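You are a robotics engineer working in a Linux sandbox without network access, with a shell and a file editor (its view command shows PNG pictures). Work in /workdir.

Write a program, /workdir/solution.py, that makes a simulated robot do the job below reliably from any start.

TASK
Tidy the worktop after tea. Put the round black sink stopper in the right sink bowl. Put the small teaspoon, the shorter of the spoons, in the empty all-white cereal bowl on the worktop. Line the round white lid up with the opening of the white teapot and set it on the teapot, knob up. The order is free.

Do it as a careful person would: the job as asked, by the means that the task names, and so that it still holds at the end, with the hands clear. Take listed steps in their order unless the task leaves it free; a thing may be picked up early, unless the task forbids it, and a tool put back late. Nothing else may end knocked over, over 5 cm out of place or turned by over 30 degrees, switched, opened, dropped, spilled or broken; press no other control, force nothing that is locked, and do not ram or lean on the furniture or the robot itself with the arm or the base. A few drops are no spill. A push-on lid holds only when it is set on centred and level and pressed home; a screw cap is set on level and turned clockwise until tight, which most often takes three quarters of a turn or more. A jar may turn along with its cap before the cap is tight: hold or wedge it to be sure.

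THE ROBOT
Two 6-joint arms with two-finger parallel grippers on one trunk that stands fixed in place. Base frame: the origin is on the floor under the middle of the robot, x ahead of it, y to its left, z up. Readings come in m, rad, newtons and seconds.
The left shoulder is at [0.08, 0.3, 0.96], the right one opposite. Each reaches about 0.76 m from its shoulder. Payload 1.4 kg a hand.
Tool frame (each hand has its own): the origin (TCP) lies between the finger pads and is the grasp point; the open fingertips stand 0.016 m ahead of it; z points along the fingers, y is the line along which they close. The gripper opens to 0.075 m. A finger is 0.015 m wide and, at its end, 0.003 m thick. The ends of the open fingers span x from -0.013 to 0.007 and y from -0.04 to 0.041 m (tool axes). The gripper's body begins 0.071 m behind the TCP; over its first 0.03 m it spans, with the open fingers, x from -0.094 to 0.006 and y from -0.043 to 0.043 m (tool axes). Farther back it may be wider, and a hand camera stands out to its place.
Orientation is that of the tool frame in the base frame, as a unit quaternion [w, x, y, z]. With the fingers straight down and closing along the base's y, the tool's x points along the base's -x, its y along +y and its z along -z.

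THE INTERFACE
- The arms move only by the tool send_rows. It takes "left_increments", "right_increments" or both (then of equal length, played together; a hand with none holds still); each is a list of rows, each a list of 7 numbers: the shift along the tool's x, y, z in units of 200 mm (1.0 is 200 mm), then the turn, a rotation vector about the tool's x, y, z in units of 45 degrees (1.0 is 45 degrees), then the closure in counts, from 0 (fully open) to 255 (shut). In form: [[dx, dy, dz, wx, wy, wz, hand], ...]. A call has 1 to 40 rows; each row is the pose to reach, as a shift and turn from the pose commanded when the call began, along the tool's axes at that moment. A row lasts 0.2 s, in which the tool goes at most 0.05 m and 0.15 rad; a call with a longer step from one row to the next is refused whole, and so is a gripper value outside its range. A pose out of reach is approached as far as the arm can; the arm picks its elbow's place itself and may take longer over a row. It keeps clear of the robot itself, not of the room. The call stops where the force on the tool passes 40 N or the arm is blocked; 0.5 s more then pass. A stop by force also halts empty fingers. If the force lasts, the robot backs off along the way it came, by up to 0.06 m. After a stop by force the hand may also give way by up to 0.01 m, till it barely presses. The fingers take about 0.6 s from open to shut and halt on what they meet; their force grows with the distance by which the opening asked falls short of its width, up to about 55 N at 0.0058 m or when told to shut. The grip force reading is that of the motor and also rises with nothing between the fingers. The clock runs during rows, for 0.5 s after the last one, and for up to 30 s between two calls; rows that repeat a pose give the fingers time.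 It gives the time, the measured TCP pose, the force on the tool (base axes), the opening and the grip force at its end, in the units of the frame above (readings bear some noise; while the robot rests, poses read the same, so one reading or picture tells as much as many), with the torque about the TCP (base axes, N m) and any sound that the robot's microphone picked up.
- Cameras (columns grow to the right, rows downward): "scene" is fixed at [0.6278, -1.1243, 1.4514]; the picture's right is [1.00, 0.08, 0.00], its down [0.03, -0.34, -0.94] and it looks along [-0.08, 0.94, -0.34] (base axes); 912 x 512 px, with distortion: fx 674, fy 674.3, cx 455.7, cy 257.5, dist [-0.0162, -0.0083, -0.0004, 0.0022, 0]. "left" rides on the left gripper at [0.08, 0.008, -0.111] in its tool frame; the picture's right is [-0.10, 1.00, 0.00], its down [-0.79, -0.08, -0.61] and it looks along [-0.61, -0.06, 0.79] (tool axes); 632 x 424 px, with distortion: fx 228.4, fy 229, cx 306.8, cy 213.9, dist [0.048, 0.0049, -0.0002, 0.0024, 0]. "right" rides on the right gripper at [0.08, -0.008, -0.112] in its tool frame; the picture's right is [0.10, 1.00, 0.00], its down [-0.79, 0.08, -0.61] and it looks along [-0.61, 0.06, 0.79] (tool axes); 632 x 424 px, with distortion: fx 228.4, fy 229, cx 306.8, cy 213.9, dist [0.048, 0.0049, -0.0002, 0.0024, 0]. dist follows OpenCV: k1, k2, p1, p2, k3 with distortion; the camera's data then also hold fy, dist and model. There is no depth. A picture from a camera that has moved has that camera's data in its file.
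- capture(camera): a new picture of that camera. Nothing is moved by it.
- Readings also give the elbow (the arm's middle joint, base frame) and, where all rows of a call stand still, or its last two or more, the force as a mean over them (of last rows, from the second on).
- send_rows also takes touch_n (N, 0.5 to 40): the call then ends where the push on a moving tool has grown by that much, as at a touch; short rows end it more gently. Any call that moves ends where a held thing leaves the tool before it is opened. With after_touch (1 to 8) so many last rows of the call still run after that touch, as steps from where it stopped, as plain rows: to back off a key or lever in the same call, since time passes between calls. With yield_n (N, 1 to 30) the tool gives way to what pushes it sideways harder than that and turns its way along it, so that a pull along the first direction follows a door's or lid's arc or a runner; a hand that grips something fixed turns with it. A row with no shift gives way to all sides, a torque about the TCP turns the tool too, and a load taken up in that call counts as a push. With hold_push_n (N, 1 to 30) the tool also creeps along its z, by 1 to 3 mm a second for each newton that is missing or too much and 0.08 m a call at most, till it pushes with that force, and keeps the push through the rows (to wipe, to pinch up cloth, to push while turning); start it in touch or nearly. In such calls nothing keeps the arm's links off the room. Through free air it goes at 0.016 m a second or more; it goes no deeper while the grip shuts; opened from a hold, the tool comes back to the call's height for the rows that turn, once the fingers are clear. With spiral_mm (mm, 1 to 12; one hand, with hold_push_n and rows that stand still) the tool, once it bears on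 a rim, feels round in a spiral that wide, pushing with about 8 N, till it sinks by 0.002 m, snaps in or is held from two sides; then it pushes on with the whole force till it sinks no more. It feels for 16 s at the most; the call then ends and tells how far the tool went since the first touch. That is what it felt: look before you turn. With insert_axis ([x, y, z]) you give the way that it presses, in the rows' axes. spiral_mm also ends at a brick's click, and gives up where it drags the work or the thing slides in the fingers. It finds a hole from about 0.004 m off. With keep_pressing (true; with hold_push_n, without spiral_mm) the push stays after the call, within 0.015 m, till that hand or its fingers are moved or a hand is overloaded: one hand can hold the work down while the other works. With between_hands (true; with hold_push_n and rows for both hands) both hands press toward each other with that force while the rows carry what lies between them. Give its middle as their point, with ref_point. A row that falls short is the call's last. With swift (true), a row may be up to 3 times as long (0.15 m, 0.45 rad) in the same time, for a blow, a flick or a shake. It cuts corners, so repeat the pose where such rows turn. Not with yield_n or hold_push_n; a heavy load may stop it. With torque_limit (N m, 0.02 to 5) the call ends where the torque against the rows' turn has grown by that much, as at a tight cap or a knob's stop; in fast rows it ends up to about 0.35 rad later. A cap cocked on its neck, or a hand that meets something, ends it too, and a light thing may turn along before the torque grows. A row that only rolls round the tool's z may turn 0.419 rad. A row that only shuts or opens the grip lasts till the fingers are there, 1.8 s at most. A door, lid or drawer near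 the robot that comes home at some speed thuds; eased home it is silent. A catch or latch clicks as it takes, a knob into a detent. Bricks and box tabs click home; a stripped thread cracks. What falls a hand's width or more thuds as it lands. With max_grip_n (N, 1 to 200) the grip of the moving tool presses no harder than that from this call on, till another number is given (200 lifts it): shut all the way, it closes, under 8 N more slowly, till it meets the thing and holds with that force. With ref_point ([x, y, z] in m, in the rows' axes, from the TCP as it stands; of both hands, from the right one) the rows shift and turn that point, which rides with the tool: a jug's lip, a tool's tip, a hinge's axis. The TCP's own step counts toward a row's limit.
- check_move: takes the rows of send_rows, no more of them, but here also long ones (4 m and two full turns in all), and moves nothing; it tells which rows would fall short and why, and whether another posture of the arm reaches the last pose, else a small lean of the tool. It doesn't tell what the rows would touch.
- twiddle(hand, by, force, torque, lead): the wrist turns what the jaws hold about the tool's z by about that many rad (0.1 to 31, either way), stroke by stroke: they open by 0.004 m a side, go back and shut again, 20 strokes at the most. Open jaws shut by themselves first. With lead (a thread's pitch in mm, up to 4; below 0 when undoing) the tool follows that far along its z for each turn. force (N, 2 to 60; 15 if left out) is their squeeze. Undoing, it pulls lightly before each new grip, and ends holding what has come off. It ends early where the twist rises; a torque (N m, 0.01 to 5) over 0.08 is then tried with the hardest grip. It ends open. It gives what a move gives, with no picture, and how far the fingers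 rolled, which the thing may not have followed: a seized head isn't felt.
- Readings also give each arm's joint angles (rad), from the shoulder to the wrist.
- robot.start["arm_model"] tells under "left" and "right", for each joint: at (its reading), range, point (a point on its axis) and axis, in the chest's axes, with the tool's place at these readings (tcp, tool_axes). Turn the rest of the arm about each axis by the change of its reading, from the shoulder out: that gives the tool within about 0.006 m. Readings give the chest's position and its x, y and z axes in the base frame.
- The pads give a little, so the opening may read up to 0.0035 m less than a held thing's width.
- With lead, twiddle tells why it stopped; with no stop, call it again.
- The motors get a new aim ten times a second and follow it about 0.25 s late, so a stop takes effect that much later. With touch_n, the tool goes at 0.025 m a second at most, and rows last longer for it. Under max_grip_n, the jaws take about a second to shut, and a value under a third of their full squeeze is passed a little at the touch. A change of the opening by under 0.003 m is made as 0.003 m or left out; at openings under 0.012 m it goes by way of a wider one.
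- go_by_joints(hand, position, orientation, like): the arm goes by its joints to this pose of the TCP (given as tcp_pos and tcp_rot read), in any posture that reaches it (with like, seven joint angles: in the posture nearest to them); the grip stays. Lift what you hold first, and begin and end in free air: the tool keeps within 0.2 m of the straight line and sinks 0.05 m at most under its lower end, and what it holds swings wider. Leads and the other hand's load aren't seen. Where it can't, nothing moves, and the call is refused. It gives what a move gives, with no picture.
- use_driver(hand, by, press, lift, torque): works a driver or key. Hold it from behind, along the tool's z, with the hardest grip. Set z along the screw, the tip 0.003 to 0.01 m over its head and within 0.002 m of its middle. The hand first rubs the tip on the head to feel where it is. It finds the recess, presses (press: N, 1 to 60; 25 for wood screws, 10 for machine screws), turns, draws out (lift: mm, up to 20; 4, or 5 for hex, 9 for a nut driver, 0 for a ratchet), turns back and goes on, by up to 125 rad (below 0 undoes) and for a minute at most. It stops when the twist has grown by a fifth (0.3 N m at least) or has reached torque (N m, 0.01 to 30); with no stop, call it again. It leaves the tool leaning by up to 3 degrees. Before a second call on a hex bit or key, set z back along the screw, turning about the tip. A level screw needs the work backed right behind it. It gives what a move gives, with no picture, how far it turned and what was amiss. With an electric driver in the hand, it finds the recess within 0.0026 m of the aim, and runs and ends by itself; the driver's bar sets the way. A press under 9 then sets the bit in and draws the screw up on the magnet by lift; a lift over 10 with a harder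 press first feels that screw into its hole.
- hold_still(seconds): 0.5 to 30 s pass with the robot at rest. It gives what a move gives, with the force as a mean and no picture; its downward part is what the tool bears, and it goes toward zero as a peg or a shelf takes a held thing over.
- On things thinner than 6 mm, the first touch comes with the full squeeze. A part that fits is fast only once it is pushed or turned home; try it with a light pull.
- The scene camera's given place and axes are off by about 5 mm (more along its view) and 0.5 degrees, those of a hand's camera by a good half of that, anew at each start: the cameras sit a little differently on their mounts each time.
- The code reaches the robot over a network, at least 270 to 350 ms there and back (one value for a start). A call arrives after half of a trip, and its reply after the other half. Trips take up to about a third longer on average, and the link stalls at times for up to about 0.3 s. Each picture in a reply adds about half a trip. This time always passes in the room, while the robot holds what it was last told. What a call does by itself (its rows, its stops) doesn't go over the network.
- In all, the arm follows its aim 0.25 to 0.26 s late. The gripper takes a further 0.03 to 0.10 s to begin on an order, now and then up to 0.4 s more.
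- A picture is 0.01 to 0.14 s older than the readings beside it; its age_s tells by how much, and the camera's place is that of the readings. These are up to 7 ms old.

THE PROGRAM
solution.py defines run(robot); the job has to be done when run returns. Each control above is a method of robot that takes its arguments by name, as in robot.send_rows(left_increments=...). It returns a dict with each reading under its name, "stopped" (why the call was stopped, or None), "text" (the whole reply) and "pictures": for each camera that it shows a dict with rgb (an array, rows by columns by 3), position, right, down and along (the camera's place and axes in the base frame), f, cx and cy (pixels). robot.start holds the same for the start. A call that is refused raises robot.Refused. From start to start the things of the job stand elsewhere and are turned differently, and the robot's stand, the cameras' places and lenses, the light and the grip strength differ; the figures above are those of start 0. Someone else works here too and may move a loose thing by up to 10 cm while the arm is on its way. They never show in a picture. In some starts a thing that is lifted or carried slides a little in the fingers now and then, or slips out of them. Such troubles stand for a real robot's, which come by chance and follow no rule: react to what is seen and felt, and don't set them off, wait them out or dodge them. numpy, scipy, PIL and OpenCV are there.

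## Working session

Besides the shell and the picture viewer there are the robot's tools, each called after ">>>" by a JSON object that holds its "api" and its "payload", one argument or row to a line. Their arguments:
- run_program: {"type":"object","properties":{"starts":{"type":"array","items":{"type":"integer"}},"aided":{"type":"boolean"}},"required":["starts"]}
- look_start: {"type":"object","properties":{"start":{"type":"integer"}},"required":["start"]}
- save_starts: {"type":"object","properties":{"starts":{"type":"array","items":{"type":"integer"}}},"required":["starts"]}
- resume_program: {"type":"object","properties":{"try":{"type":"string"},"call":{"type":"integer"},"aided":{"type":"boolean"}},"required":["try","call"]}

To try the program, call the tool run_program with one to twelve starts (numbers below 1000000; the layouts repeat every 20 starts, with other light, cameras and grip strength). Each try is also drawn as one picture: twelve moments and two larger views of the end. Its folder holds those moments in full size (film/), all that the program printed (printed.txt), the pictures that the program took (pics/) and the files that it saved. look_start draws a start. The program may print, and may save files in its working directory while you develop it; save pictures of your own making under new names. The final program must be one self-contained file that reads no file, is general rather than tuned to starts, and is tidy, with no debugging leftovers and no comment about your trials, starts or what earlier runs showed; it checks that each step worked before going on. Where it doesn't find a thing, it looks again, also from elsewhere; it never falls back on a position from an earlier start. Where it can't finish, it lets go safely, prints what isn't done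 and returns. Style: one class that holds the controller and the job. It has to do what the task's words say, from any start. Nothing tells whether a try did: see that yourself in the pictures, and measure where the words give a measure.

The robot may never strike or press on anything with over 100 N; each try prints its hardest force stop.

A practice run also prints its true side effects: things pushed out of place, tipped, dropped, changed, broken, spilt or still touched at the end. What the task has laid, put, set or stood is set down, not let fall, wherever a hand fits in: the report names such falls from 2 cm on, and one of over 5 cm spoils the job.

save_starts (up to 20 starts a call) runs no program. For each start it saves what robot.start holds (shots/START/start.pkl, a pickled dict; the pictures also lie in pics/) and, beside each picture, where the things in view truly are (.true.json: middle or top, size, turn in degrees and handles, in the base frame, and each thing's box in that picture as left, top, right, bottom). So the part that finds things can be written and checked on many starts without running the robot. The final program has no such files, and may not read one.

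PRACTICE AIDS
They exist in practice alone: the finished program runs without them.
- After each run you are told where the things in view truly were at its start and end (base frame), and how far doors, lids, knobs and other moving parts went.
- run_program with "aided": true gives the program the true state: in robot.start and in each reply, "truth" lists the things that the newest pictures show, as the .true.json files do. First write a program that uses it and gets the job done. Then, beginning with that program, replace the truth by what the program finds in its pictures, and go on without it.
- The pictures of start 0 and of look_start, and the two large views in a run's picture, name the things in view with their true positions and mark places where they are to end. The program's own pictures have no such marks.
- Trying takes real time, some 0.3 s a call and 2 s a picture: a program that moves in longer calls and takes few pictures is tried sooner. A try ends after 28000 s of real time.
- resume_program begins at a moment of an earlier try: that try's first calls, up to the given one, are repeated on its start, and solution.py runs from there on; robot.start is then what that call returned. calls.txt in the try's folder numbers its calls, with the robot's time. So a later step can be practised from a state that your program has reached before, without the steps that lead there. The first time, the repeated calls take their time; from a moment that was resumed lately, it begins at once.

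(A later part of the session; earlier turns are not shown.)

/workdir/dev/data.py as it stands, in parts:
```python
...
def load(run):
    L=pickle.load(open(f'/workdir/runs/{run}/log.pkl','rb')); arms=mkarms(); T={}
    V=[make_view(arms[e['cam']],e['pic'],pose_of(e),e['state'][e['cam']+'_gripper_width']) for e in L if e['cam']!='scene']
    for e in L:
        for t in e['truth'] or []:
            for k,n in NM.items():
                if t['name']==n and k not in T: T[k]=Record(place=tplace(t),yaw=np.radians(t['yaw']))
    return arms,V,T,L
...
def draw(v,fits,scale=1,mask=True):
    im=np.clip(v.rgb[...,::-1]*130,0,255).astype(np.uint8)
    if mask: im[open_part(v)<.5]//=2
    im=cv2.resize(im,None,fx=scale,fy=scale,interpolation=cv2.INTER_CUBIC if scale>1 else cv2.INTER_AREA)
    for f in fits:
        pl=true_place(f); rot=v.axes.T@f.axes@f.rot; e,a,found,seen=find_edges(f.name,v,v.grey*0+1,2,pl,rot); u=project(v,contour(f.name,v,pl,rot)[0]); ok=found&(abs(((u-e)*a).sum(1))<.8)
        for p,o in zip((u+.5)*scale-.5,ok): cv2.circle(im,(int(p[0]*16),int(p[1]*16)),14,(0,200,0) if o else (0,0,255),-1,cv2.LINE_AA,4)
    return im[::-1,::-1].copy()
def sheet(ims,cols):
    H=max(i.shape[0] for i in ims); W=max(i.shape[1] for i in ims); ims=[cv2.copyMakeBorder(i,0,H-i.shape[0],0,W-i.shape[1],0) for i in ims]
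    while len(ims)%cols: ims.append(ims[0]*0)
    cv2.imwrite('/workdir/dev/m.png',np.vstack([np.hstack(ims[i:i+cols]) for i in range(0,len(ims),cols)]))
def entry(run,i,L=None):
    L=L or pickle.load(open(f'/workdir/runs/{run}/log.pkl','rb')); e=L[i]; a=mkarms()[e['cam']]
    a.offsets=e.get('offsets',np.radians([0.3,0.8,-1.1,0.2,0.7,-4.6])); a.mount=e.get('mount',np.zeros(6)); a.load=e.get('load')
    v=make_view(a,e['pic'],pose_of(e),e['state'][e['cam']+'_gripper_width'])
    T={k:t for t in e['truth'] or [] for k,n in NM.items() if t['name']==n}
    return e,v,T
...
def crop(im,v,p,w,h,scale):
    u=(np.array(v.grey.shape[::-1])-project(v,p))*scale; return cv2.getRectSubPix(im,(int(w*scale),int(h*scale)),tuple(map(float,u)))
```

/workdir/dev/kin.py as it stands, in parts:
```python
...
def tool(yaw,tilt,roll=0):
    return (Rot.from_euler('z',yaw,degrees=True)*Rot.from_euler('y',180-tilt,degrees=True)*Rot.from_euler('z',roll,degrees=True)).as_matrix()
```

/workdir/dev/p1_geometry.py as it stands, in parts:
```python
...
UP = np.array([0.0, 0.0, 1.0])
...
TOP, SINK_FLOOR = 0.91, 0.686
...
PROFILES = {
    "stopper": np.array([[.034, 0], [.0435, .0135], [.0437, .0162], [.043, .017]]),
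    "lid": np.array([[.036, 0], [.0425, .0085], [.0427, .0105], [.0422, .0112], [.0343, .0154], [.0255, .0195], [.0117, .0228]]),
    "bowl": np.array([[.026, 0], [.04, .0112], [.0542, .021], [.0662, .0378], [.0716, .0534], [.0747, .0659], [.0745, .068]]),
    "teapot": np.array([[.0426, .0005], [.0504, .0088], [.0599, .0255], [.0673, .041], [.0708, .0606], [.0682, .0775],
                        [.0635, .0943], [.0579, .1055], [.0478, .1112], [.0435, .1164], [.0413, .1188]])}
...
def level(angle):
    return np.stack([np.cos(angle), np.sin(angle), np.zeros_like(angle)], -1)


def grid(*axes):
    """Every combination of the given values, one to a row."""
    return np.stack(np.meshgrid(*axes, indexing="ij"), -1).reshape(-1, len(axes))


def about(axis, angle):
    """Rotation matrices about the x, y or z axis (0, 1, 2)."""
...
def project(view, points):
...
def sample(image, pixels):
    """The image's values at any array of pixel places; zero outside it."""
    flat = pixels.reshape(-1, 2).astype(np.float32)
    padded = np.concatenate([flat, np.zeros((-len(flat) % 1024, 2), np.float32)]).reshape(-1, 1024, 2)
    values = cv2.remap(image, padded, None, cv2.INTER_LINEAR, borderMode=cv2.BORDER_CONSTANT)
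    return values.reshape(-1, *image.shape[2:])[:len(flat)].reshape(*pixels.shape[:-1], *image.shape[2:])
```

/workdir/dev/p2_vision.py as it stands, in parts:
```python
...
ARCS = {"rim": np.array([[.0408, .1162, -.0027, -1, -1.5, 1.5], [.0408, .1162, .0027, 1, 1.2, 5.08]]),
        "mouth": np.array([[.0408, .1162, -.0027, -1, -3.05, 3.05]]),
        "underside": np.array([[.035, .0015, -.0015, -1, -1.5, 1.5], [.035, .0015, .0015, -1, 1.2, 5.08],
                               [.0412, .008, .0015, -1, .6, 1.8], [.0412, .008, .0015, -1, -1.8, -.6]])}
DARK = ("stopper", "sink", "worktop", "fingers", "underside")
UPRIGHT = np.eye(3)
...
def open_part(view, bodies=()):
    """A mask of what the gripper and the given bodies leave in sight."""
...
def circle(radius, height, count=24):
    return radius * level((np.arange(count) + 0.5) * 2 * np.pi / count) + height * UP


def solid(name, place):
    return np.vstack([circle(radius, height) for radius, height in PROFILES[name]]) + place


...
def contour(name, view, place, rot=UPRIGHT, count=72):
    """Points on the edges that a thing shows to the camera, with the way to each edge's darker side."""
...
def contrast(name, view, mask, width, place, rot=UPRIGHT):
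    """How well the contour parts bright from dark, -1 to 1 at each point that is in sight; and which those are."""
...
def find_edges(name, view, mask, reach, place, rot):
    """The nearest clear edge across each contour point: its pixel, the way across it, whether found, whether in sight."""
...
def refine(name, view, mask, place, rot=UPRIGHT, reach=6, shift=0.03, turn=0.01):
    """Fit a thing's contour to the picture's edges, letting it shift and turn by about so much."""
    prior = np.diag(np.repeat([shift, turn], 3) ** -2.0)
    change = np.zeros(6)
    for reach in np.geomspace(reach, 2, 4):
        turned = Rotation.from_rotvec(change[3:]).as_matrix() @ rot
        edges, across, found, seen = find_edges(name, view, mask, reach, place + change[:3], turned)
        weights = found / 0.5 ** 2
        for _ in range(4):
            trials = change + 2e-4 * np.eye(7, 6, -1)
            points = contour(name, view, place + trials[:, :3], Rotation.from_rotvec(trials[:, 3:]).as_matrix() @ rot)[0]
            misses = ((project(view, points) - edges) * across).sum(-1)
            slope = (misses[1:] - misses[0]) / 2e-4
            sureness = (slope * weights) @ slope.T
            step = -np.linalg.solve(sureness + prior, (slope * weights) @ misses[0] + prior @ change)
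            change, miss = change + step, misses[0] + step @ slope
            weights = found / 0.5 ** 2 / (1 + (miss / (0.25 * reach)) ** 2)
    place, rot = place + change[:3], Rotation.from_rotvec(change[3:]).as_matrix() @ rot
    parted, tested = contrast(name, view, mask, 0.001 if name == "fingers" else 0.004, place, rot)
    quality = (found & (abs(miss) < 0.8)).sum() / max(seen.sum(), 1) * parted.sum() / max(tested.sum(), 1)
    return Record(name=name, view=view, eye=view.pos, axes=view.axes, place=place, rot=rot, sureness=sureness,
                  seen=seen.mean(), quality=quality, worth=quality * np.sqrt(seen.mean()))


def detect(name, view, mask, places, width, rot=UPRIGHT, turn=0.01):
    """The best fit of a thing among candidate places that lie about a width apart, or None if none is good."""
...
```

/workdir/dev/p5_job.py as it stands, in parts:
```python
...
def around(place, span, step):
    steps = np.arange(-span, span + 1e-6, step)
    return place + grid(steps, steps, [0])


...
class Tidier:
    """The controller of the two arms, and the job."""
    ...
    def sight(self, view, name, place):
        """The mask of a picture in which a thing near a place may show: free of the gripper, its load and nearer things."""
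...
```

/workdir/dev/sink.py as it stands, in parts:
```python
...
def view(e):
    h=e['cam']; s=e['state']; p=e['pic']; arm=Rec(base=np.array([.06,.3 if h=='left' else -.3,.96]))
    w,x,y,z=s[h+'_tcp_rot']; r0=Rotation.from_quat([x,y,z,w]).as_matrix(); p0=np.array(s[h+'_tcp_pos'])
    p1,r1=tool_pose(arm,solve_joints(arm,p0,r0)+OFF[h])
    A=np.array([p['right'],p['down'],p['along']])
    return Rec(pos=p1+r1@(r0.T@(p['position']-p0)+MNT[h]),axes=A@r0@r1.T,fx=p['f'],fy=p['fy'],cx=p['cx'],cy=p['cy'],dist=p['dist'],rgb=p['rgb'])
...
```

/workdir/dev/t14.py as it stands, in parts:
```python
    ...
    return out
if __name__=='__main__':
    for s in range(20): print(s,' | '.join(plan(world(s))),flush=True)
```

```bash
cd /workdir; for r in runs/015_*; do echo $r; cat $r/trace.txt; done
```

```text
runs/015_start0
[28] survey 8 [0.679 0.278] teapot e[4,0,1] yaw0 | bowl e[5,0,0] | lid e[4,0,0] | stopper e[5,2,0] yaw-2 | spoon e[4,-6,0] yaw2
[30] look #8 l stopper e[0,1,5] yaw10 q0.57 d0.19
[33] look #9 l stopper e[9,-1,0] yaw-8 q0.38 d0.19
[45] lower 12 [0.8,0.4,3.9] push [ -4  -1 -15] F [0 1 6]
[46] grip 0.0022
[62] lower 12 [2.1,0.3,12.0] push [-15   1 -24] F [-2  0  6]
   [66] TRUTH sink stopper [0.427, 0.199, 0.964] -> [0.616, 0.274, 0.694] 170.0 0
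[73] look #13 r spoon e[5,-2,0] yaw-1 q0.62 d0.22
[76] look #14 r spoon e[3,-4,0] yaw3 q0.64 d0.17
[87] lower 11 [-0.2,0.8,1.6] push [ -1  -1 -10] F [ 3 -1  5]
[88] grip 0.0018
[93] look #16 r bowl e[6,-1,1] q1.00 d0.37
[108] lower 14 [1.3,-0.6,2.0] push [ -7  -1 -13] F [2 1 1]
   [112] TRUTH teaspoon [0.602, -0.27, 1.148] -> [0.728, -0.167, 0.959] -159.0 92
[116] look #19 r lid e[3,1,2] q0.68 d0.25
[127] lower 9 [-0.6,-1.3,-0.2] push [ 0  0 -4] F [0 1 2]
[128] grip 0.0184
[132] look #20 r teapot e[8,-3,2] yaw0 q0.63 d0.33
[134] lid in hand #21 q0.76 [3.4,0.1,3.8]
[144] lower 8 [0.3,0.7,3.7] push [  2  -1 -15] F [1 1 3]
[154] end 326.6 cpu 19 pics 26
runs/015_start1
[26] survey 8 [0.613 0.229] teapot e[-12,1,1] yaw0 | bowl e[-11,1,0] | lid e[-11,1,0] | stopper e[-11,3,0] yaw-1 | spoon e[-8,5,0] yaw-0
[28] look #8 l stopper e[-12,1,2] yaw5 q0.81 d0.21
[31] look #9 l stopper e[-12,1,2] yaw-1 q0.90 d0.20
[42] lower 11 [0.3,0.3,1.8] push [-1  0 -9] F [ 4 -2  6]
[43] grip 0.0019
[59] lower 12 [0.5,-0.5,5.4] push [ -6   2 -14] F [-1  0  4]
   [63] TRUTH sink stopper [0.386, 0.188, 0.958] -> [0.54, 0.227, 0.694] 6.0 0
[69] look #13 r spoon e[-9,7,0] yaw-2 q0.56 d0.24
[72] look #14 r spoon e[-4,6,0] yaw-3 q0.62 d0.16
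[80] lower 8 [-0.3,0.4,-0.3] push [-1 -1 -2] F [ 0 -2  1]
[81] grip 0.0048
[86] look #16 r bowl e[-10,1,2] q0.90 d0.25
[99] lower 12 [1.8,-0.0,0.5] push [-6  0 -9] F [ 2 -1  3]
   [103] TRUTH teaspoon [0.553, -0.302, 1.046] -> [0.554, -0.29, 0.957] -3.0 34
[108] look #19 r lid e[-13,-1,0] q0.94 d0.21
[110] look #20 r lid e[-12,-2,0] q0.89 d0.19
[121] lower 9 [0.1,0.3,0.9] push [ 0 -1 -2] F [-1 -2  2]
[122] grip 0.0187
[126] look #21 r teapot e[-10,-1,1] yaw0 q0.50 d0.28
[129] lid in hand #22 q0.72 [-0.7,1.4,-0.5]
[141] lower 8 [0.1,-0.4,3.3] push [  2   3 -16] F [-4 -4  0]
[151] end 321.7 cpu 19 pics 27
runs/015_start12
[26] survey 8 [0.614 0.327] teapot e[-12,-2,1] yaw0 | bowl e[-12,-2,0] | lid e[-11,-1,0] | stopper e[-11,0,0] yaw1 | spoon e[-10,0,0] yaw1
[28] look #8 l stopper e[-12,-1,1] yaw13 q0.92 d0.20
[31] look #9 l stopper e[-12,1,1] yaw-5 q0.86 d0.19
[43] lower 12 [0.3,0.4,1.9] push [-2  0 -5] F [ 4 -1  5]
[44] grip 0.002
[60] lower 12 [0.9,-0.3,7.5] push [ -4   1 -15] F [-5  0  6]
   [64] TRUTH sink stopper [0.392, 0.309, 0.957] -> [0.54, 0.326, 0.694] 3.0 0
[70] look #13 r spoon e[-15,-1,0] yaw-0 q0.49 d0.20
[73] look #14 r spoon e[-13,-3,0] yaw1 q0.48 d0.18
[83] lower 10 [0.5,0.3,0.9] push [ 0 -1 -5] F [0 0 2]
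[84] grip 0.0055
[89] look #16 r bowl e[-9,-5,0] q0.91 d0.24
[109] lower 18 [2.1,0.2,2.6] push [ -7  -1 -20] F [0 1 4]
   [113] TRUTH teaspoon [0.621, -0.125, 1.03] -> [0.633, -0.223, 0.958] 165.0 35
[118] look #19 r lid e[-13,1,2] q0.67 d0.26
[130] lower 10 [-0.4,-1.1,-0.4] push [ 2  0 -4] F [-2 -3  2]
[131] grip 0.0191
[135] look #20 r teapot e[-8,7,-1] yaw0 q0.38 d0.29
[138] lid in hand #21 q0.77 [-1.5,1.1,3.0]
[148] lower 8 [1.9,0.5,13.6] push [  0  -3 -19] F [0 0 2]
[153] look #24 r teapot MISSED
[155] look #25 r teapot e[-10,2,2] yaw0 q0.68 d0.37
[157] lid in hand #26 q0.67 [-0.2,-0.3,0.4]
[167] lower 8 [1.3,0.0,4.8] push [ -4  -1 -18] F [2 2 2]
[177] end 369.3 cpu 18 pics 31
runs/015_start6
[28] survey 8 [0.735 0.222] teapot e[9,-7,1] yaw6 | bowl e[7,-8,0] | lid e[10,-5,0] | stopper e[12,-3,0] yaw-3 | spoon e[5,-8,0] yaw-1
[30] look #8 l stopper e[12,-5,7] yaw3 q0.57 d0.21
[33] look #9 l stopper e[9,-4,6] yaw9 q0.40 d0.18
[43] lower 10 [0.4,0.2,0.2] push [-1  1 -7] F [0 0 3]
[44] grip 0.0016
[46] FAIL stow stopper: the place for the stopper is out of reach
[60] lower 12 [0.3,-0.8,9.9] push [  0   1 -24] F [-1  1  9]
   [67] TRUTH sink stopper [0.479, 0.288, 0.962] -> [0.48, 0.288, 0.918] 62.0 0
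[67] look #11 r spoon e[5,-10,0] yaw0 q0.56 d0.22
[70] look #12 r spoon e[6,-11,0] yaw-3 q0.52 d0.18
[81] lower 11 [-0.2,0.3,2.3] push [ -1  -2 -15] F [0 0 6]
[82] grip 0.004
[87] look #14 r bowl MISSED
[89] look #15 r bowl e[9,-14,3] q0.96 d0.38
[102] lower 12 [0.3,-0.1,4.3] push [ -5   0 -11] F [3 0 1]
   [106] TRUTH teaspoon [0.549, -0.263, 1.125] -> [0.729, -0.228, 0.963] -151.0 93
[108] FAIL fit lid: the teapot is out of reach
[112] look #18 l stopper e[12,-8,6] yaw-8 q0.42 d0.21
[115] look #19 l stopper e[16,-7,3] yaw4 q0.70 d0.19
[130] lower 15 [-0.4,-0.0,0.9] push [  1   0 -13] F [-2  0  5]
[131] grip 0.0024
[147] lower 11 [0.9,-0.1,19.9] push [-3  0 -8] F [0 0 1]
   [151] TRUTH sink stopper [0.481, 0.289, 0.964] -> [0.651, 0.28, 0.694] -167.0 0
[153] FAIL fit lid: the teapot is out of reach
[154] FAIL fit lid: the teapot is out of reach
[158] end 352.4 cpu 34 pics 23
```

```bash
cd /workdir/dev; cat > vw.py <<'E'
# python vw.py cols scale run:idx[:name[:w:h]] ...   draws the program's estimate (or refit) of name
from data import *
from p5_job import *
import functools
@functools.cache
def LL(run): return pickle.load(open(f'/workdir/runs/{run}/log.pkl','rb'))
def ent(run,i):
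    e,v,T=entry(run,i,LL(run)); return e,v,T
def full(r): a,b=r.split('.'); return f'{int(a):03d}_start{b}'
def raw(e,sc): return cv2.resize(e['pic']['rgb'][...,::-1],None,fx=sc,fy=sc,interpolation=cv2.INTER_CUBIC if sc>1 else cv2.INTER_AREA)[::-1,::-1].copy()
if __name__=='__main__':
    cols,sc=int(sys.argv[1]),float(sys.argv[2]); ims=[]
    for a in sys.argv[3:]:
        a=a.split(':'); e,v,T=ent(full(a[0]),int(a[1])); im=raw(e,sc)
        if len(a)>2:
            n=a[2]; w,h=(int(a[3]),int(a[4])) if len(a)>3 else (200,160)
            if n=='tcp': p=v.tcp
            elif n in e['things']:
                p=e['things'][n].place
                if n in PROFILES:
                    f=detect(n,v,open_part(v),around(p,.02,.005),.005)
                    if f: im=draw(v,[f],sc,False); print(a,f'q{f.quality:.2f} seen{f.seen:.2f}',f.place-p,f.rot[:,2])
                    p=p+UP*PROFILES[n][:,1].mean()
            else: p=np.array(T[n]['centre'])
            im=crop(im,v,p,w,h,sc)
        cv2.putText(im,':'.join(a[:2]),(4,14),0,.45,(0,0,255),1); ims.append(im)
    sheet(ims,cols)
E
python vw.py 4 2 15.0:8:stopper 15.0:9:stopper 15.6:8:stopper 15.6:9:stopper 15.6:18:stopper 15.1:9:stopper 15.0:15:tcp 15.1:15:tcp
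```

```text
['15.0', '8', 'stopper'] q0.57 seen1.00 [-0.006  0.     0.006] [-0.03   0.003  1.   ]
['15.0', '9', 'stopper'] q0.38 seen0.86 [ 0.009 -0.002 -0.005] [ 0.019 -0.026  0.999]
['15.6', '8', 'stopper'] q0.57 seen1.00 [-0.001 -0.001  0.01 ] [-0.027  0.013  1.   ]
['15.6', '9', 'stopper'] q0.40 seen0.93 [-0.004  0.003  0.001] [-0.038  0.01   0.999]
['15.6', '18', 'stopper'] q0.42 seen1.00 [ 0.003 -0.     0.008] [-0.016 -0.022  1.   ]
['15.1', '9', 'stopper'] q0.90 seen0.85 [-0.001  0.     0.   ] [ 0.001 -0.002  1.   ]
```

View /workdir/dev/m.png

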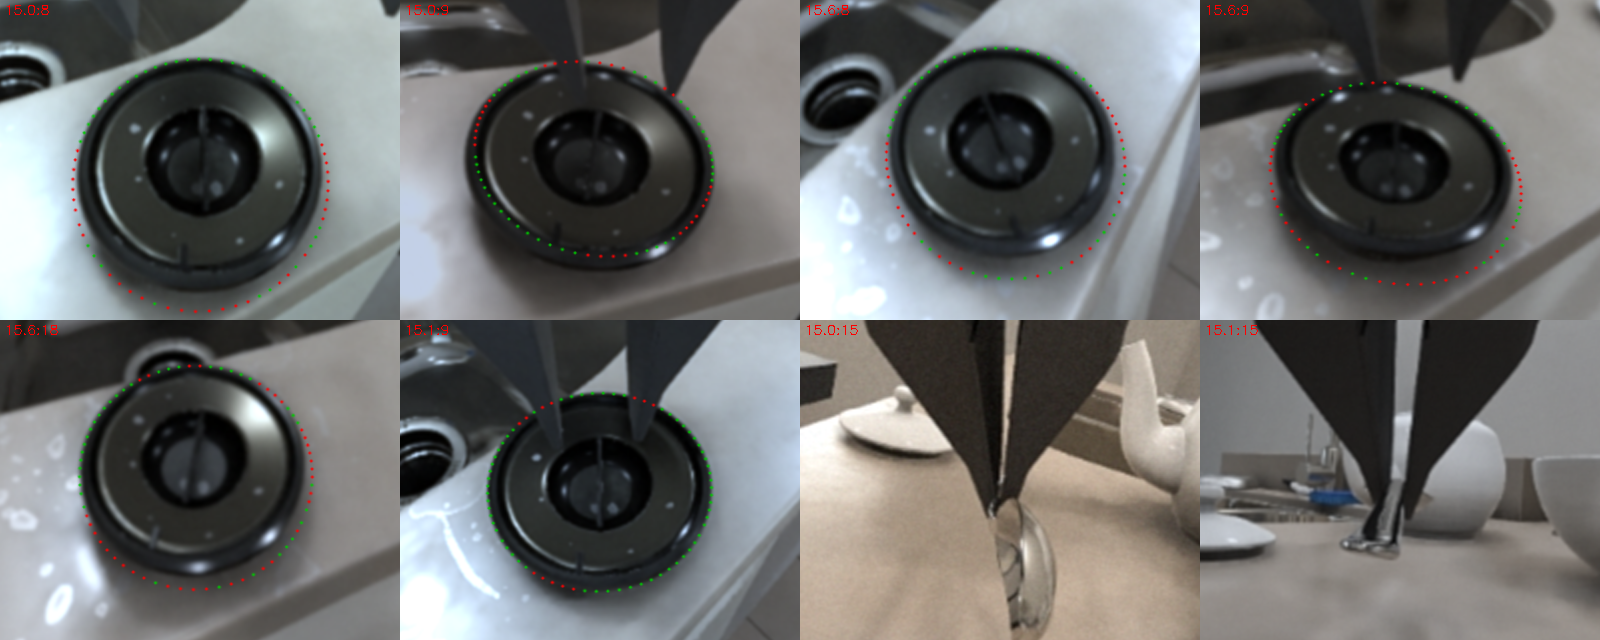

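```bash
cd /workdir/dev; cat > cl.py <<'E'
# python cl.py run first last : calls with tcp, force, width
from vw import *
C=pickle.load(open(f'/workdir/runs/{full(sys.argv[1])}/calls.pkl','rb')); h=sys.argv[4] if len(sys.argv)>4 else 'right'
for n in range(int(sys.argv[2]),int(sys.argv[3])+1):
    k,c,o=C[n-1]
    if h+'_tcp_pos' in o: print(n,'/'.join(dict.fromkeys(c.split('/')[-4:-1])),o[h+'_tcp_pos'],np.round(o[h+'_contact_force']).astype(int),o[h+'_gripper_width'],o['stopped'] or '')
E
python cl.py 15.6 136 149 left; python cl.py 15.6 82 84; python cl.py 15.6 101 102; python cl.py 15.0 88 89;  python vw.py 4 1.6 15.0:21:tcp:250:250 15.1:22:tcp:250:250 15.12:21:tcp:250:250 15.12:22:tcp:250:250 15.0:24:teapot:250:250 15.0:25:teapot:250:250 15.1:26:teapot:250:250 15.12:30:teapot:250:250;  python vw.py 4 .63 15.0:21 15.1:22 15.12:21 15.12:22 15.0:24 15.0:25 15.1:26 15.12:30 15.0:20 15.12:20 15.12:24 15.6:14 15.0:11 15.0:12 15.0:17 15.0:18
```

```text
136 hover/travel/follow [0.6505, 0.2717, 0.7455] [2 1 0] 0.002 
137 lower/nudge [0.6521, 0.271, 0.7367] [-2  1  1] 0.002 
138 lower/nudge [0.6504, 0.27, 0.7293] [-2  2  1] 0.002 
139 lower/nudge [0.6503, 0.2705, 0.7227] [-3  1  2] 0.002 
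140 lower/nudge [0.6485, 0.271, 0.7153] [-4  1  2] 0.002 
141 lower/nudge [0.6522, 0.2715, 0.712] [-2 -1  2] 0.002 
142 lower/nudge [0.652, 0.2705, 0.7135] [-10   1   2] 0.002 
143 lower/nudge [0.6537, 0.2691, 0.7127] [ 2 -1  0] 0.002 
144 lower/nudge [0.6508, 0.2699, 0.7118] [0 0 1] 0.002 
145 lower/nudge [0.6525, 0.2706, 0.7118] [-4  1  3] 0.002 
146 lower/nudge [0.6556, 0.2711, 0.7139] [-3  0  2] 0.002 
147 lower/nudge [0.6525, 0.2706, 0.7131] [0 0 1] 0.002 
148 let_go/grip [0.6525, 0.2707, 0.7125] [2 0 0] 0.024 
149 let_go/rise/follow [0.6493, 0.2709, 0.7434] [ 2  1 -2] 0.024 
82 take/grip [0.4713, -0.266, 0.9303] [-1  0  6] 0.004 
83 take/rise/follow [0.4711, -0.2655, 0.9717] [-3  1 -2] 0.0016 
101 lower/nudge [0.7188, -0.2228, 0.9823] [0 0 0] 0.0016 
102 lower/nudge [0.718, -0.2237, 0.9824] [3 0 1] 0.0016 
88 take/grip [0.5269, -0.2123, 0.9288] [ 2 -1  2] 0.0018 
89 take/rise/follow [0.5268, -0.2122, 0.9743] [-5  0 -2] 0.0016 
```

View /workdir/dev/m.png

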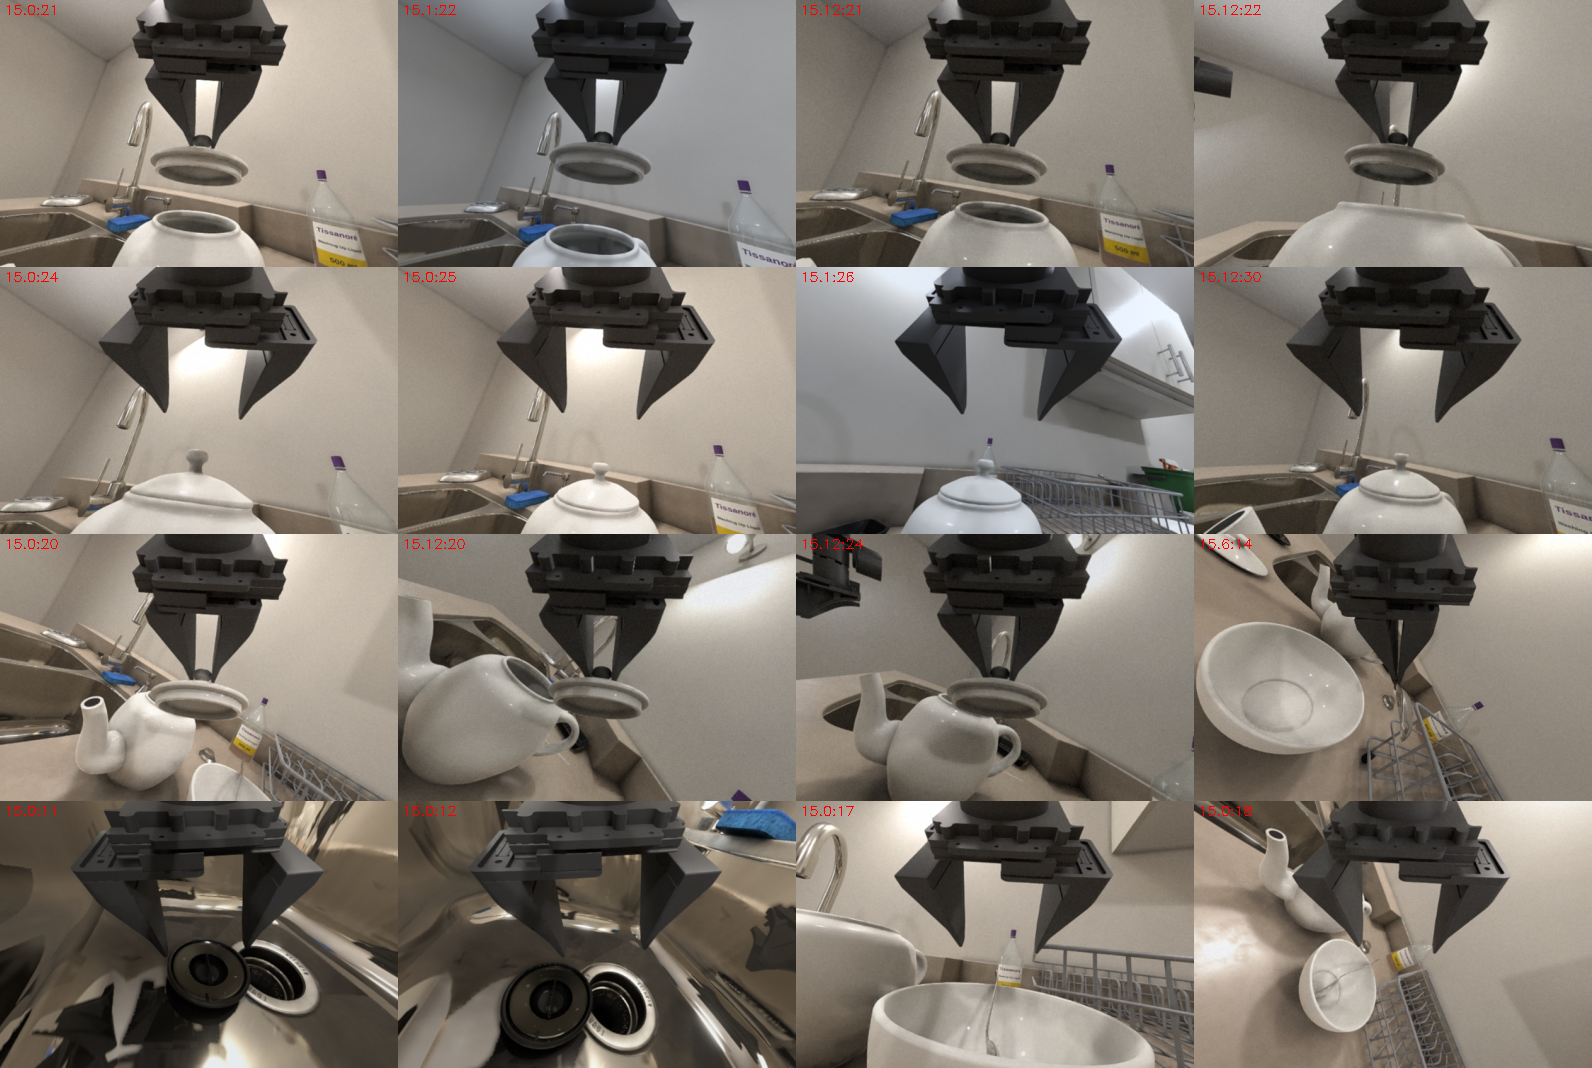

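```bash
cd /workdir/dev; python - <<'E'
from vw import *
C=pickle.load(open('/workdir/runs/015_start6/calls.pkl','rb'))
for n in range(139,149): print(n,np.delete(C[n-1][2]['left_joint angles'],2),C[n-1][2]['left_wrist_torque'])
print(np.degrees(LL('015_start6')[-1]['offsets']))
# radial profile of the stopper
ims=[]
for r,i in(('15.1',9),('15.1',8),('15.12',8),('15.12',9)):
    e,v,T=ent(full(r),i); f=detect('stopper',v,open_part(v),around(e['things']['stopper'].place,.02,.005),.005)
    for z in(.017,):
        s=np.arange(-.05,.05,.00027); P=f.place+grid(s,s,[z]).reshape(len(s),len(s),3)
        im=np.clip((np.log(sample(v.grey,project(v,P))+.03)+2.8)*80,0,255).astype(np.uint8); im=cv2.cvtColor(im,cv2.COLOR_GRAY2BGR)
        for rad in(.0215,.037,.0435):
            for a in np.arange(0,6.28,.2): cv2.circle(im,(int(185+rad/.00027*np.cos(a)),int(185+rad/.00027*np.sin(a))),1,(0,0,255),-1)
        ims.append(im)
for r,i in(('15.0',11),('15.1',12),('15.6',22),('15.12',12)):
    e,v,T=ent(full(r),i); p=np.array(T['stopper']['centre'])+np.r_[e['sink'][:2]-T['sink']['top'][:2],-.008]
    P=p+grid(s,s,[z]).reshape(len(s),len(s),3); ims.append(cv2.cvtColor(np.clip((np.log(sample(v.grey,project(v,P))+.03)+2.8)*80,0,255).astype(np.uint8),cv2.COLOR_GRAY2BGR))
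sheet(ims,4)
e,v,T=ent('015_start6',14); J=Record(things=e['things']); m=Tidier.sight(J,v,'bowl',e['things']['bowl'].place)
p=e['things']['bowl'].place; f=refine('bowl',v,m,p,reach=6); print(f.quality,f.seen,f.place-p,v.pos, sample(m,project(v,solid('bowl',p))).mean())
E
```

```text
139 [0.068 1.37  0.654 0.826 1.892 1.452] [0.0, 0.07, 0.01]
140 [0.068 1.363 0.7   0.782 1.892 1.452] [-0.02, 0.01, 0.0]
141 [0.066 1.395 0.648 0.799 1.892 1.447] [0.03, 0.05, 0.03]
142 [0.066 1.368 0.698 0.763 1.885 1.445] [0.02, -0.04, -0.01]
143 [0.068 1.391 0.656 0.785 1.885 1.445] [-0.01, 0.0, 0.01]
144 [0.068 1.388 0.665 0.792 1.887 1.449] [-0.02, 0.05, -0.03]
145 [0.066 1.398 0.642 0.803 1.887 1.449] [-0.02, 0.09, -0.01]
146 [0.066 1.374 0.689 0.754 1.888 1.449] [0.0, -0.02, -0.01]
147 [0.066 1.372 0.693 0.764 1.888 1.449] [-0.02, 0.03, 0.03]
148 [0.066 1.386 0.667 0.784 1.888 1.449] [-0.05, 0.0, 0.01]
[-0.521 -1.933  1.947 -5.232  0.891 -0.626]Traceback (most recent call last):
  File "<stdin>", line 10, in <module>
AttributeError: 'NoneType' object has no attribute 'place'
```

View /workdir/dev/m.png

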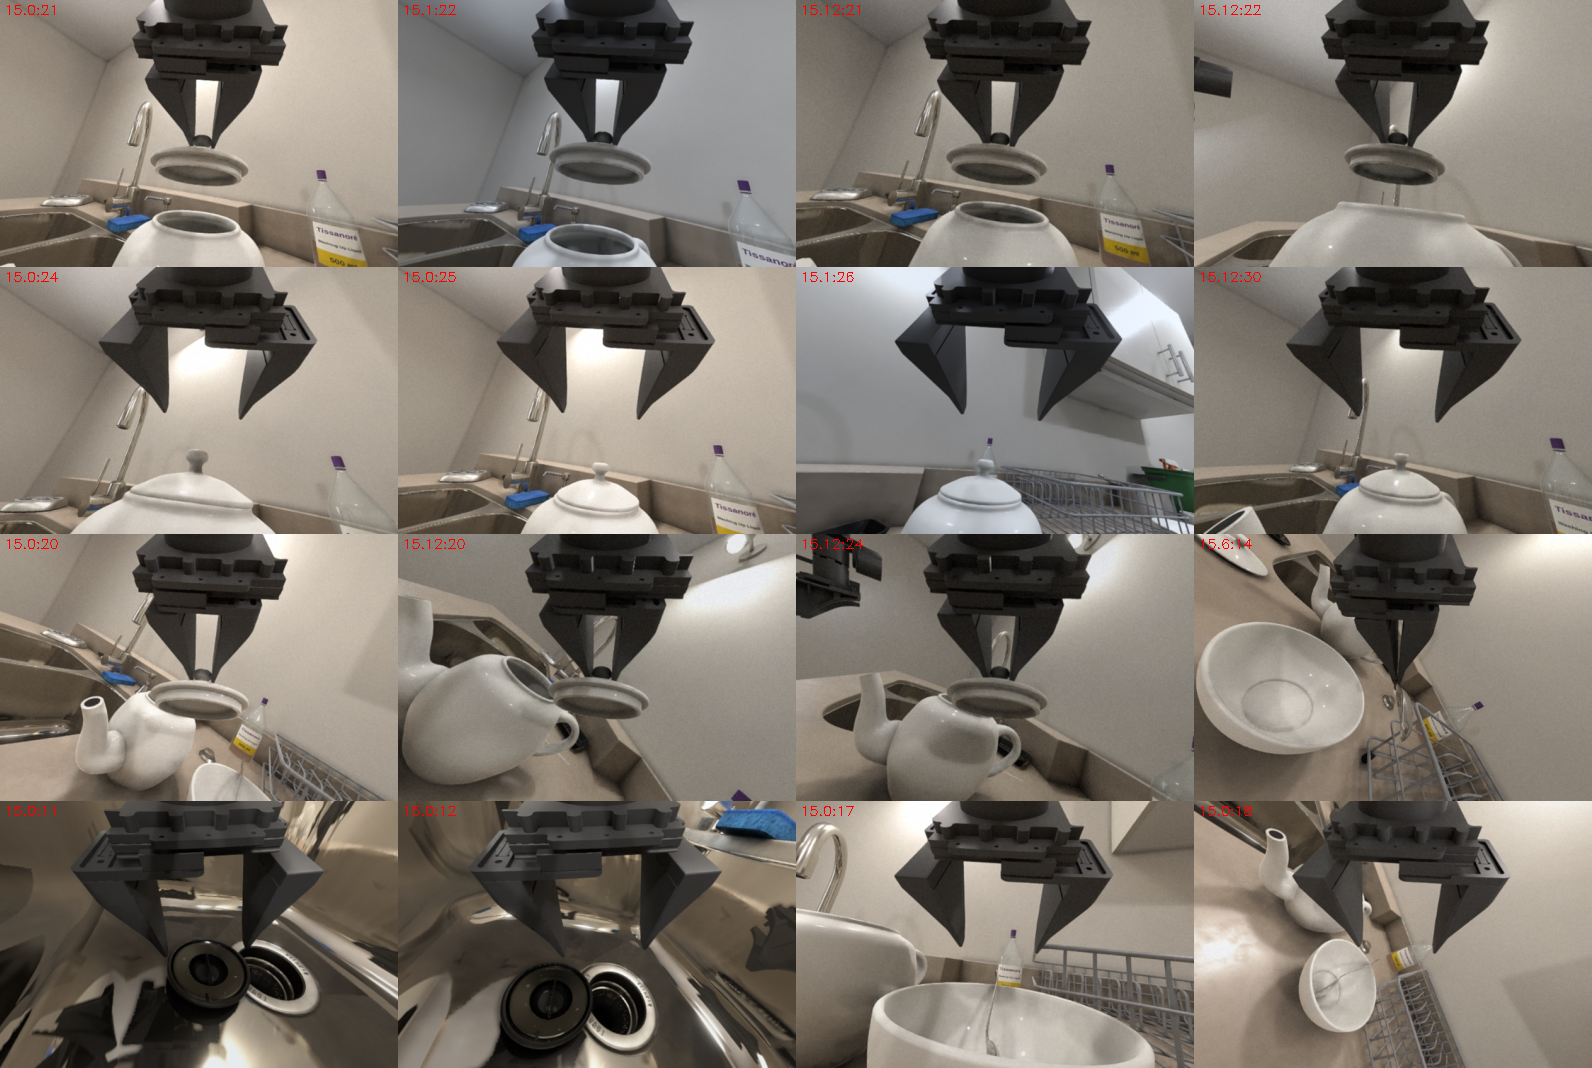

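```bash
cd /workdir/dev; cat > t20.py <<'E'
from vw import *
for r,i,n in(('15.1',9,'stopper'),('15.1',8,'stopper'),('15.12',8,'stopper'),('15.12',9,'stopper'),('15.6',14,'bowl'),('15.12',24,'teapot'),('15.12',20,'teapot')):
    e,v,T=ent(full(r),i); p=e['things'][n].place; m=Tidier.sight(Record(things=e['things']),v,n,p)
    P=around(p,.02,.005); sc=contrast(n,v,m,.005,P)[0].mean(-1)
    f=refine(n,v,m,P[sc.argmax()],reach=6); g=refine(n,v,m,p,reach=6)
    print(r,i,n,'score',sc.max().round(2),np.median(sc).round(2),P[sc.argmax()]-p,f'q{f.quality:.2f} seen {f.seen:.2f}',f.place-p,f'| q{g.quality:.2f}',g.place-p,'cam',v.pos-p)
E
python t20.py
```

```text
15.1 9 stopper score 0.87 0.24 [-0.005  0.     0.   ] q0.90 seen 0.85 [-0.001  0.     0.   ] | q0.90 [-0.001  0.     0.   ] cam [-0.077  0.065  0.172]
15.1 8 stopper score 0.92 0.32 [0. 0. 0.] q0.81 seen 1.00 [-0.001 -0.001  0.003] | q0.81 [-0.001 -0.001  0.003] cam [-0.079  0.083  0.176]
15.12 8 stopper score 1.0 0.35 [0.    0.005 0.   ] q0.94 seen 1.00 [-0.001 -0.001  0.001] | q0.94 [-0.001 -0.001  0.001] cam [-0.008  0.084  0.182]
15.12 9 stopper score 0.86 0.23 [0.   0.01 0.  ] q0.37 seen 0.88 [-0.001  0.007  0.005] | q0.87 [-0.     0.002  0.   ] cam [-0.021  0.086  0.169]
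15.6 14 bowl score 0.96 0.26 [0. 0. 0.] q0.37 seen 1.00 [ 0.001 -0.002 -0.002] | q0.37 [ 0.001 -0.002 -0.002] cam [-0.06  -0.141  0.19 ]
15.12 24 teapot score 0.4 0.04 [ 0.    -0.015  0.   ] q0.23 seen 0.58 [-0.    -0.014  0.005] | q0.14 [-0.001 -0.01   0.004] cam [-0.062 -0.236  0.158]
15.12 20 teapot score 0.58 0.26 [0.005 0.005 0.   ] q0.25 seen 0.81 [0.005 0.007 0.001] | q0.52 [ 0.005 -0.002  0.001] cam [-0.043 -0.206  0.183]
```

```bash
cd /workdir/dev; python - <<'E' && echo ok
from vw import *
ims=[]; s=np.arange(-.05,.05,.00033); z=.017
def rect(v,p): return cv2.cvtColor(np.clip((np.log(sample(v.grey,project(v,p+grid(s,s,[z]).reshape(len(s),len(s),3)))+.03)+2.8)*80,0,255).astype(np.uint8),cv2.COLOR_GRAY2BGR)
for r,i in(('15.1',9),('15.1',8),('15.12',8),('15.12',9)):
    e,v,T=ent(full(r),i); f=refine('stopper',v,open_part(v),e['things']['stopper'].place)
    im=rect(v,f.place)
    for rad in(.02,.035,.0435):
        for a in np.arange(0,6.28,.4): cv2.circle(im,(int(151.5+rad/.00033*np.cos(a)),int(151.5+rad/.00033*np.sin(a))),1,(0,0,255),-1)
    ims.append(im)
for r,i in(('15.0',11),('15.1',12),('15.6',22),('15.12',12)):
    e,v,T=ent(full(r),i); ims.append(rect(v,np.array(T['stopper']['centre'])+np.r_[e['sink'][:2]-(T['sink']['top'][:2]),-.008]))
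sheet(ims,4)
E
```

```text
ok
```

View /workdir/dev/m.png

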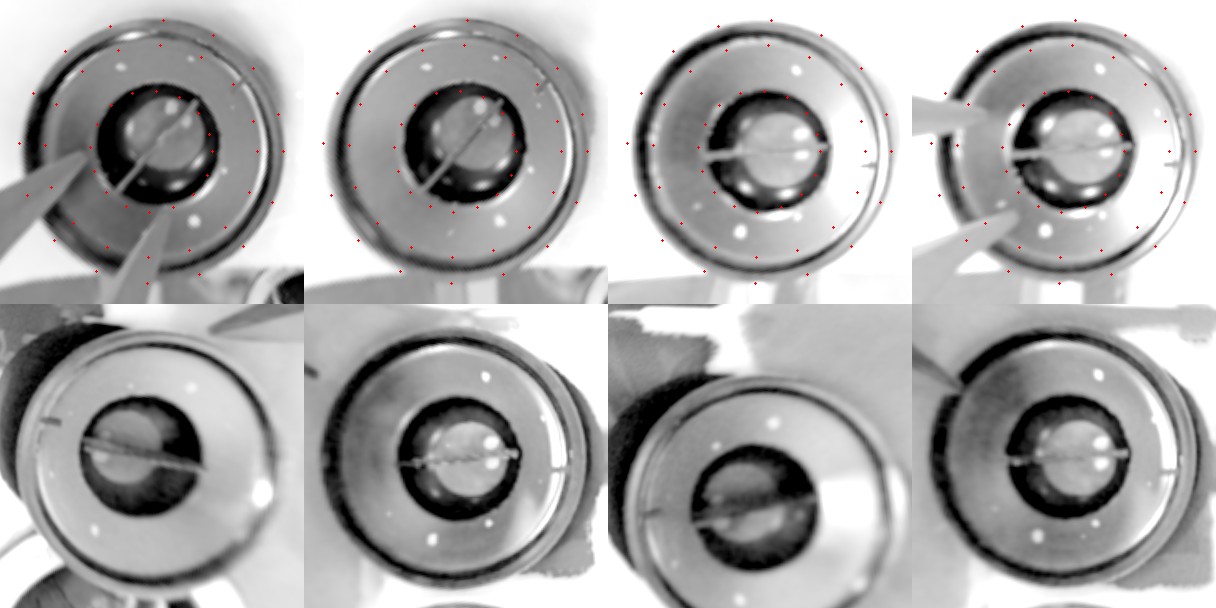

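```bash
cd /workdir/dev; python - <<'E'
s=open('p2_vision.py').read()
def sub(a,b):
    global s
    assert a in s,a
    s=s.replace(a,b,1)
sub('''        "mouth":''','''        "dish": np.array([[.0198, .0135, 0, -1, -3.05, 3.05], [.0372, .016, 0, 1, -3.05, 3.05]]),
        "mouth":''')
sub('DARK = ("stopper", "sink", "worktop", "fingers", "underside")','DARK = ("stopper", "sink", "worktop", "fingers", "underside", "dish")')
sub('''    change = np.zeros(6)
    for reach in np.geomspace(reach, 2, 4):''','''    change, blur = np.zeros(6), max(1, 0.0013 * view.fx / np.linalg.norm(place - view.pos)) if name in PROFILES else 1
    for reach in np.geomspace(reach, 2 * blur, 4):''')
sub('''0.001 if name == "fingers" else 0.004''','''0.004 if name in PROFILES or name in ("sink", "worktop") else 0.001''')
sub('abs(miss) < 0.8)','abs(miss) < 0.8 * blur)')
open('p2_vision.py','w').write(s)
E
cat > t21.py <<'E'
from vw import *
def fitarcs(name,D,free,iters=3,zfix=False,turn=.1):
    A=ARCS[name]
    for it in range(iters):
        E=[find_edges(name,v,m,2.5,f.place,f.rot) for v,m,f in D]
        def res(x):
            for val,idx in zip(x,free):
                for (i,j,sg) in idx: A[i,j]=sg*val
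            o=[]
            for (v,m,f),(ed,ac,fo,se),c in zip(D,E,x[len(free):].reshape(-1,6)):
                R=Rotation.from_rotvec(c[3:]).as_matrix()@f.rot
                o.append(((project(v,contour(name,v,f.place+c[:3],R)[0])-ed)*ac).sum(1)[fo]); o.append(c[5:]*100)
                if zfix: o.append([(f.place[2]+c[2]-TOP)/.002*.5]); o.append(R[:2,2]/.01*.5)
            return np.concatenate(o)
        r=least_squares(res,np.r_[[A[i[0][0],i[0][1]]*i[0][2] for i in free],np.zeros(6*len(D))],loss='soft_l1',f_scale=.4,x_scale=.001); res(r.x); print(name,(r.x[:len(free)]*1e3).round(2),np.median(abs(r.fun)).round(2))
        D=[(v,m,refine(name,v,m,f.place,f.rot,reach=3,turn=turn)) for v,m,f in D]
    return D
def local(name,v,m,p,rot=UPRIGHT,turn=.01,zs=(0,)):
    s=np.arange(-.014,.0141,.002); P=p+grid(s,s,zs); return refine(name,v,m,P[contrast(name,v,m,.0015,P,rot)[0].mean(-1).argmax()],rot,reach=3,turn=turn)
def pick(runs,tagend):
    for run in runs:
        for i,e in enumerate(LL(run)):
            if any(e['tag'].endswith(t) for t in tagend): yield run,i,*ent(run,i)
if __name__=='__main__':
    runs=[r.split('/')[-1] for r in sorted(glob.glob('/workdir/runs/015_*'))]
    D=[]; ims=[]
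    for run,i,e,v,T in pick(runs,['look']):
        if e['tag'].startswith('stow_stopper'): m=open_part(v); D.append((v,m,local('dish',v,m,np.r_[e['things']['stopper'].place[:2],TOP]))); v.T=T
    D=fitarcs('dish',D,[[(0,0,1)],[(0,1,1)],[(1,0,1)]],zfix=True,turn=.01)
    for v,m,f in D: print(f'q{f.quality:.2f}',((f.place+.008*UP-v.T['stopper']['centre'])*1e3).round(1))
    ims+=[crop(draw(v,[f],2.4,False),v,f.place+.015*UP,160,110,2.4) for v,m,f in D[:2]]
    D=[];U=[]
    for run,i,e,v,T in pick(runs,['line_up']):
        m=open_part(v); v.T=T; zs=np.arange(-.006,.0061,.002); D.append((v,m,local('rim',v,m,e['things']['teapot'].place,zs=zs)))
        U.append((v,m,local('underside',v,m,v.tcp+v.tool@e['load'].place,v.tool@e['load'].rot,.1,zs)))
    D=fitarcs('rim',D,[[(0,1,1),(1,1,1)],[(0,0,1)],[(1,0,1)],[(0,2,-1),(1,2,1)]][1:],zfix=False,turn=.01)
    U=fitarcs('underside',U,[[(0,0,1),(1,0,1)],[(2,1,1),(3,1,1)],[(0,2,-1),(1,2,1)]])
    for (v,m,f),(_,_,g) in zip(D,U):
        t=v.T['teapot']; ax=np.r_[t['centre'][:2],TOP]+.0055*level(np.radians(t['yaw'])); a=f.place-ax; b=g.place+.02*g.rot[:,2]-v.T['lid']['centre']
        print(f'rim q{f.quality:.2f} lid q{g.quality:.2f}',(a*1e3).round(1),(b*1e3).round(1),'rel in cam',((a-b)*1e3@about(2,np.arctan2(v.tool[1,2],v.tool[0,2]))).round(1),f.rot[:2,2],g.rot[:2,2],v.T['lid']['tilt'])
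    ims+=[crop(draw(v,[f],2.4,False),v,f.place+.115*UP,160,110,2.4) for v,m,f in D[:3]]+[crop(draw(v,[f],2.4,False),v,f.place+.005*UP,190,110,2.4) for v,m,f in U[:3]]
    sheet(ims,4)
E
python t21.py
```

```text
dish [21.26 12.44 37.93] 0.22
dish [21.39 12.24 37.9 ] 0.22
dish [21.4  12.19 37.89] 0.25
q0.83 [ 4.7 -0.3 -0.5]
q0.67 [ 6.3  1.4 -0.8]
q0.89 [-11.3   1.    0.1]
q0.92 [-11.9   0.9  -0.3]
q0.83 [-11.7  -1.5  -1.1]
q0.82 [-11.8   0.2  -1.3]
q0.83 [15.5 -9.2  2.7]
q0.85 [15.3 -6.9  2.3]
q0.81 [18.  -8.4 -0.8]
q0.82 [15.8 -7.   2.3]
rim [17.29 17.42  1.04] 0.25
rim [13.52 18.54 -0.73] 0.22
rim [29.69 47.12 -3.45] 0.35
underside [35.05  7.6   1.43] 0.26
underside [35.08  7.58  1.42] 0.28
underside [35.1   7.6   1.42] 0.27
rim q0.04 lid q0.68 [ -9.8 -10.9   3.3] [ 6.4 -1.8  2.2] rel in cam [-18.5   0.8   1.1] [-0.007 -0.006] [0.153 0.095] 11
rim q0.05 lid q0.72 [-47.4 -24.8  11.8] [-10.9   2.4   1.4] rel in cam [-45.6   0.8  10.4] [0.023 0.045] [0.114 0.096] 9
rim q0.12 lid q0.75 [-22.1  -3.    2.4] [-8.3 -2.   4.3] rel in cam [-12.8   5.2  -1.9] [ 0.027 -0.002] [0.182 0.077] 12
rim q-0.00 lid q0.68 [-26.6 -23.2   8.7] [-7.7 -2.3  2.8] rel in cam [-28.    3.    5.8] [-0.013 -0.   ] [0.101 0.127] 10
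```

```bash
cd /workdir/dev; sed -i 's/\[\[.0198, .0135, 0, -1, -3.05, 3.05\], \[.0372, .016, 0, 1/[[.0213, .0123, 0, -1, -3.05, 3.05], [.0379, .016, 0, 1/; s/\[.0412, .008, .0015/[.0412, .0076, .0015/g' p2_vision.py; python - <<'E' && echo ok
from t21 import *
runs=[r.split('/')[-1] for r in sorted(glob.glob('/workdir/runs/015_*'))]; ims=[]
for run,i,e,v,T in pick(runs,['line_up']):
    t=T['teapot']; cm=np.r_[e['sink'][:2]-T['sink']['top'][:2],0] if 'sink' in T else 0; ax=np.r_[t['centre'][:2],TOP]+.0055*level(np.radians(t['yaw']))+cm
    im=raw(e,4.5); H=np.array(v.grey.shape[::-1])
    for rad,z,c in((.0435,.1162,(0,0,255)),(.038,.1165,(255,0,0))):
        for p in (H-project(v,ax+circle(rad,z,36))-.5)*4.5-.5: cv2.circle(im,(int(p[0]*16),int(p[1]*16)),20,c,-1,cv2.LINE_AA,4)
    ims.append(crop(im,v,ax+.115*UP,170,70,4.5)); print(v.pos-ax,cm)
sheet(ims,2)
E
```

```text
[-0.14  -0.102  0.154] [0.004 0.001 0.   ]
[-0.127 -0.111  0.16 ] [-0.012  0.002  0.   ]
[-0.14  -0.073  0.149] [-0.011 -0.     0.   ]
[-0.095 -0.138  0.159] [-0.011 -0.     0.   ]
ok
```

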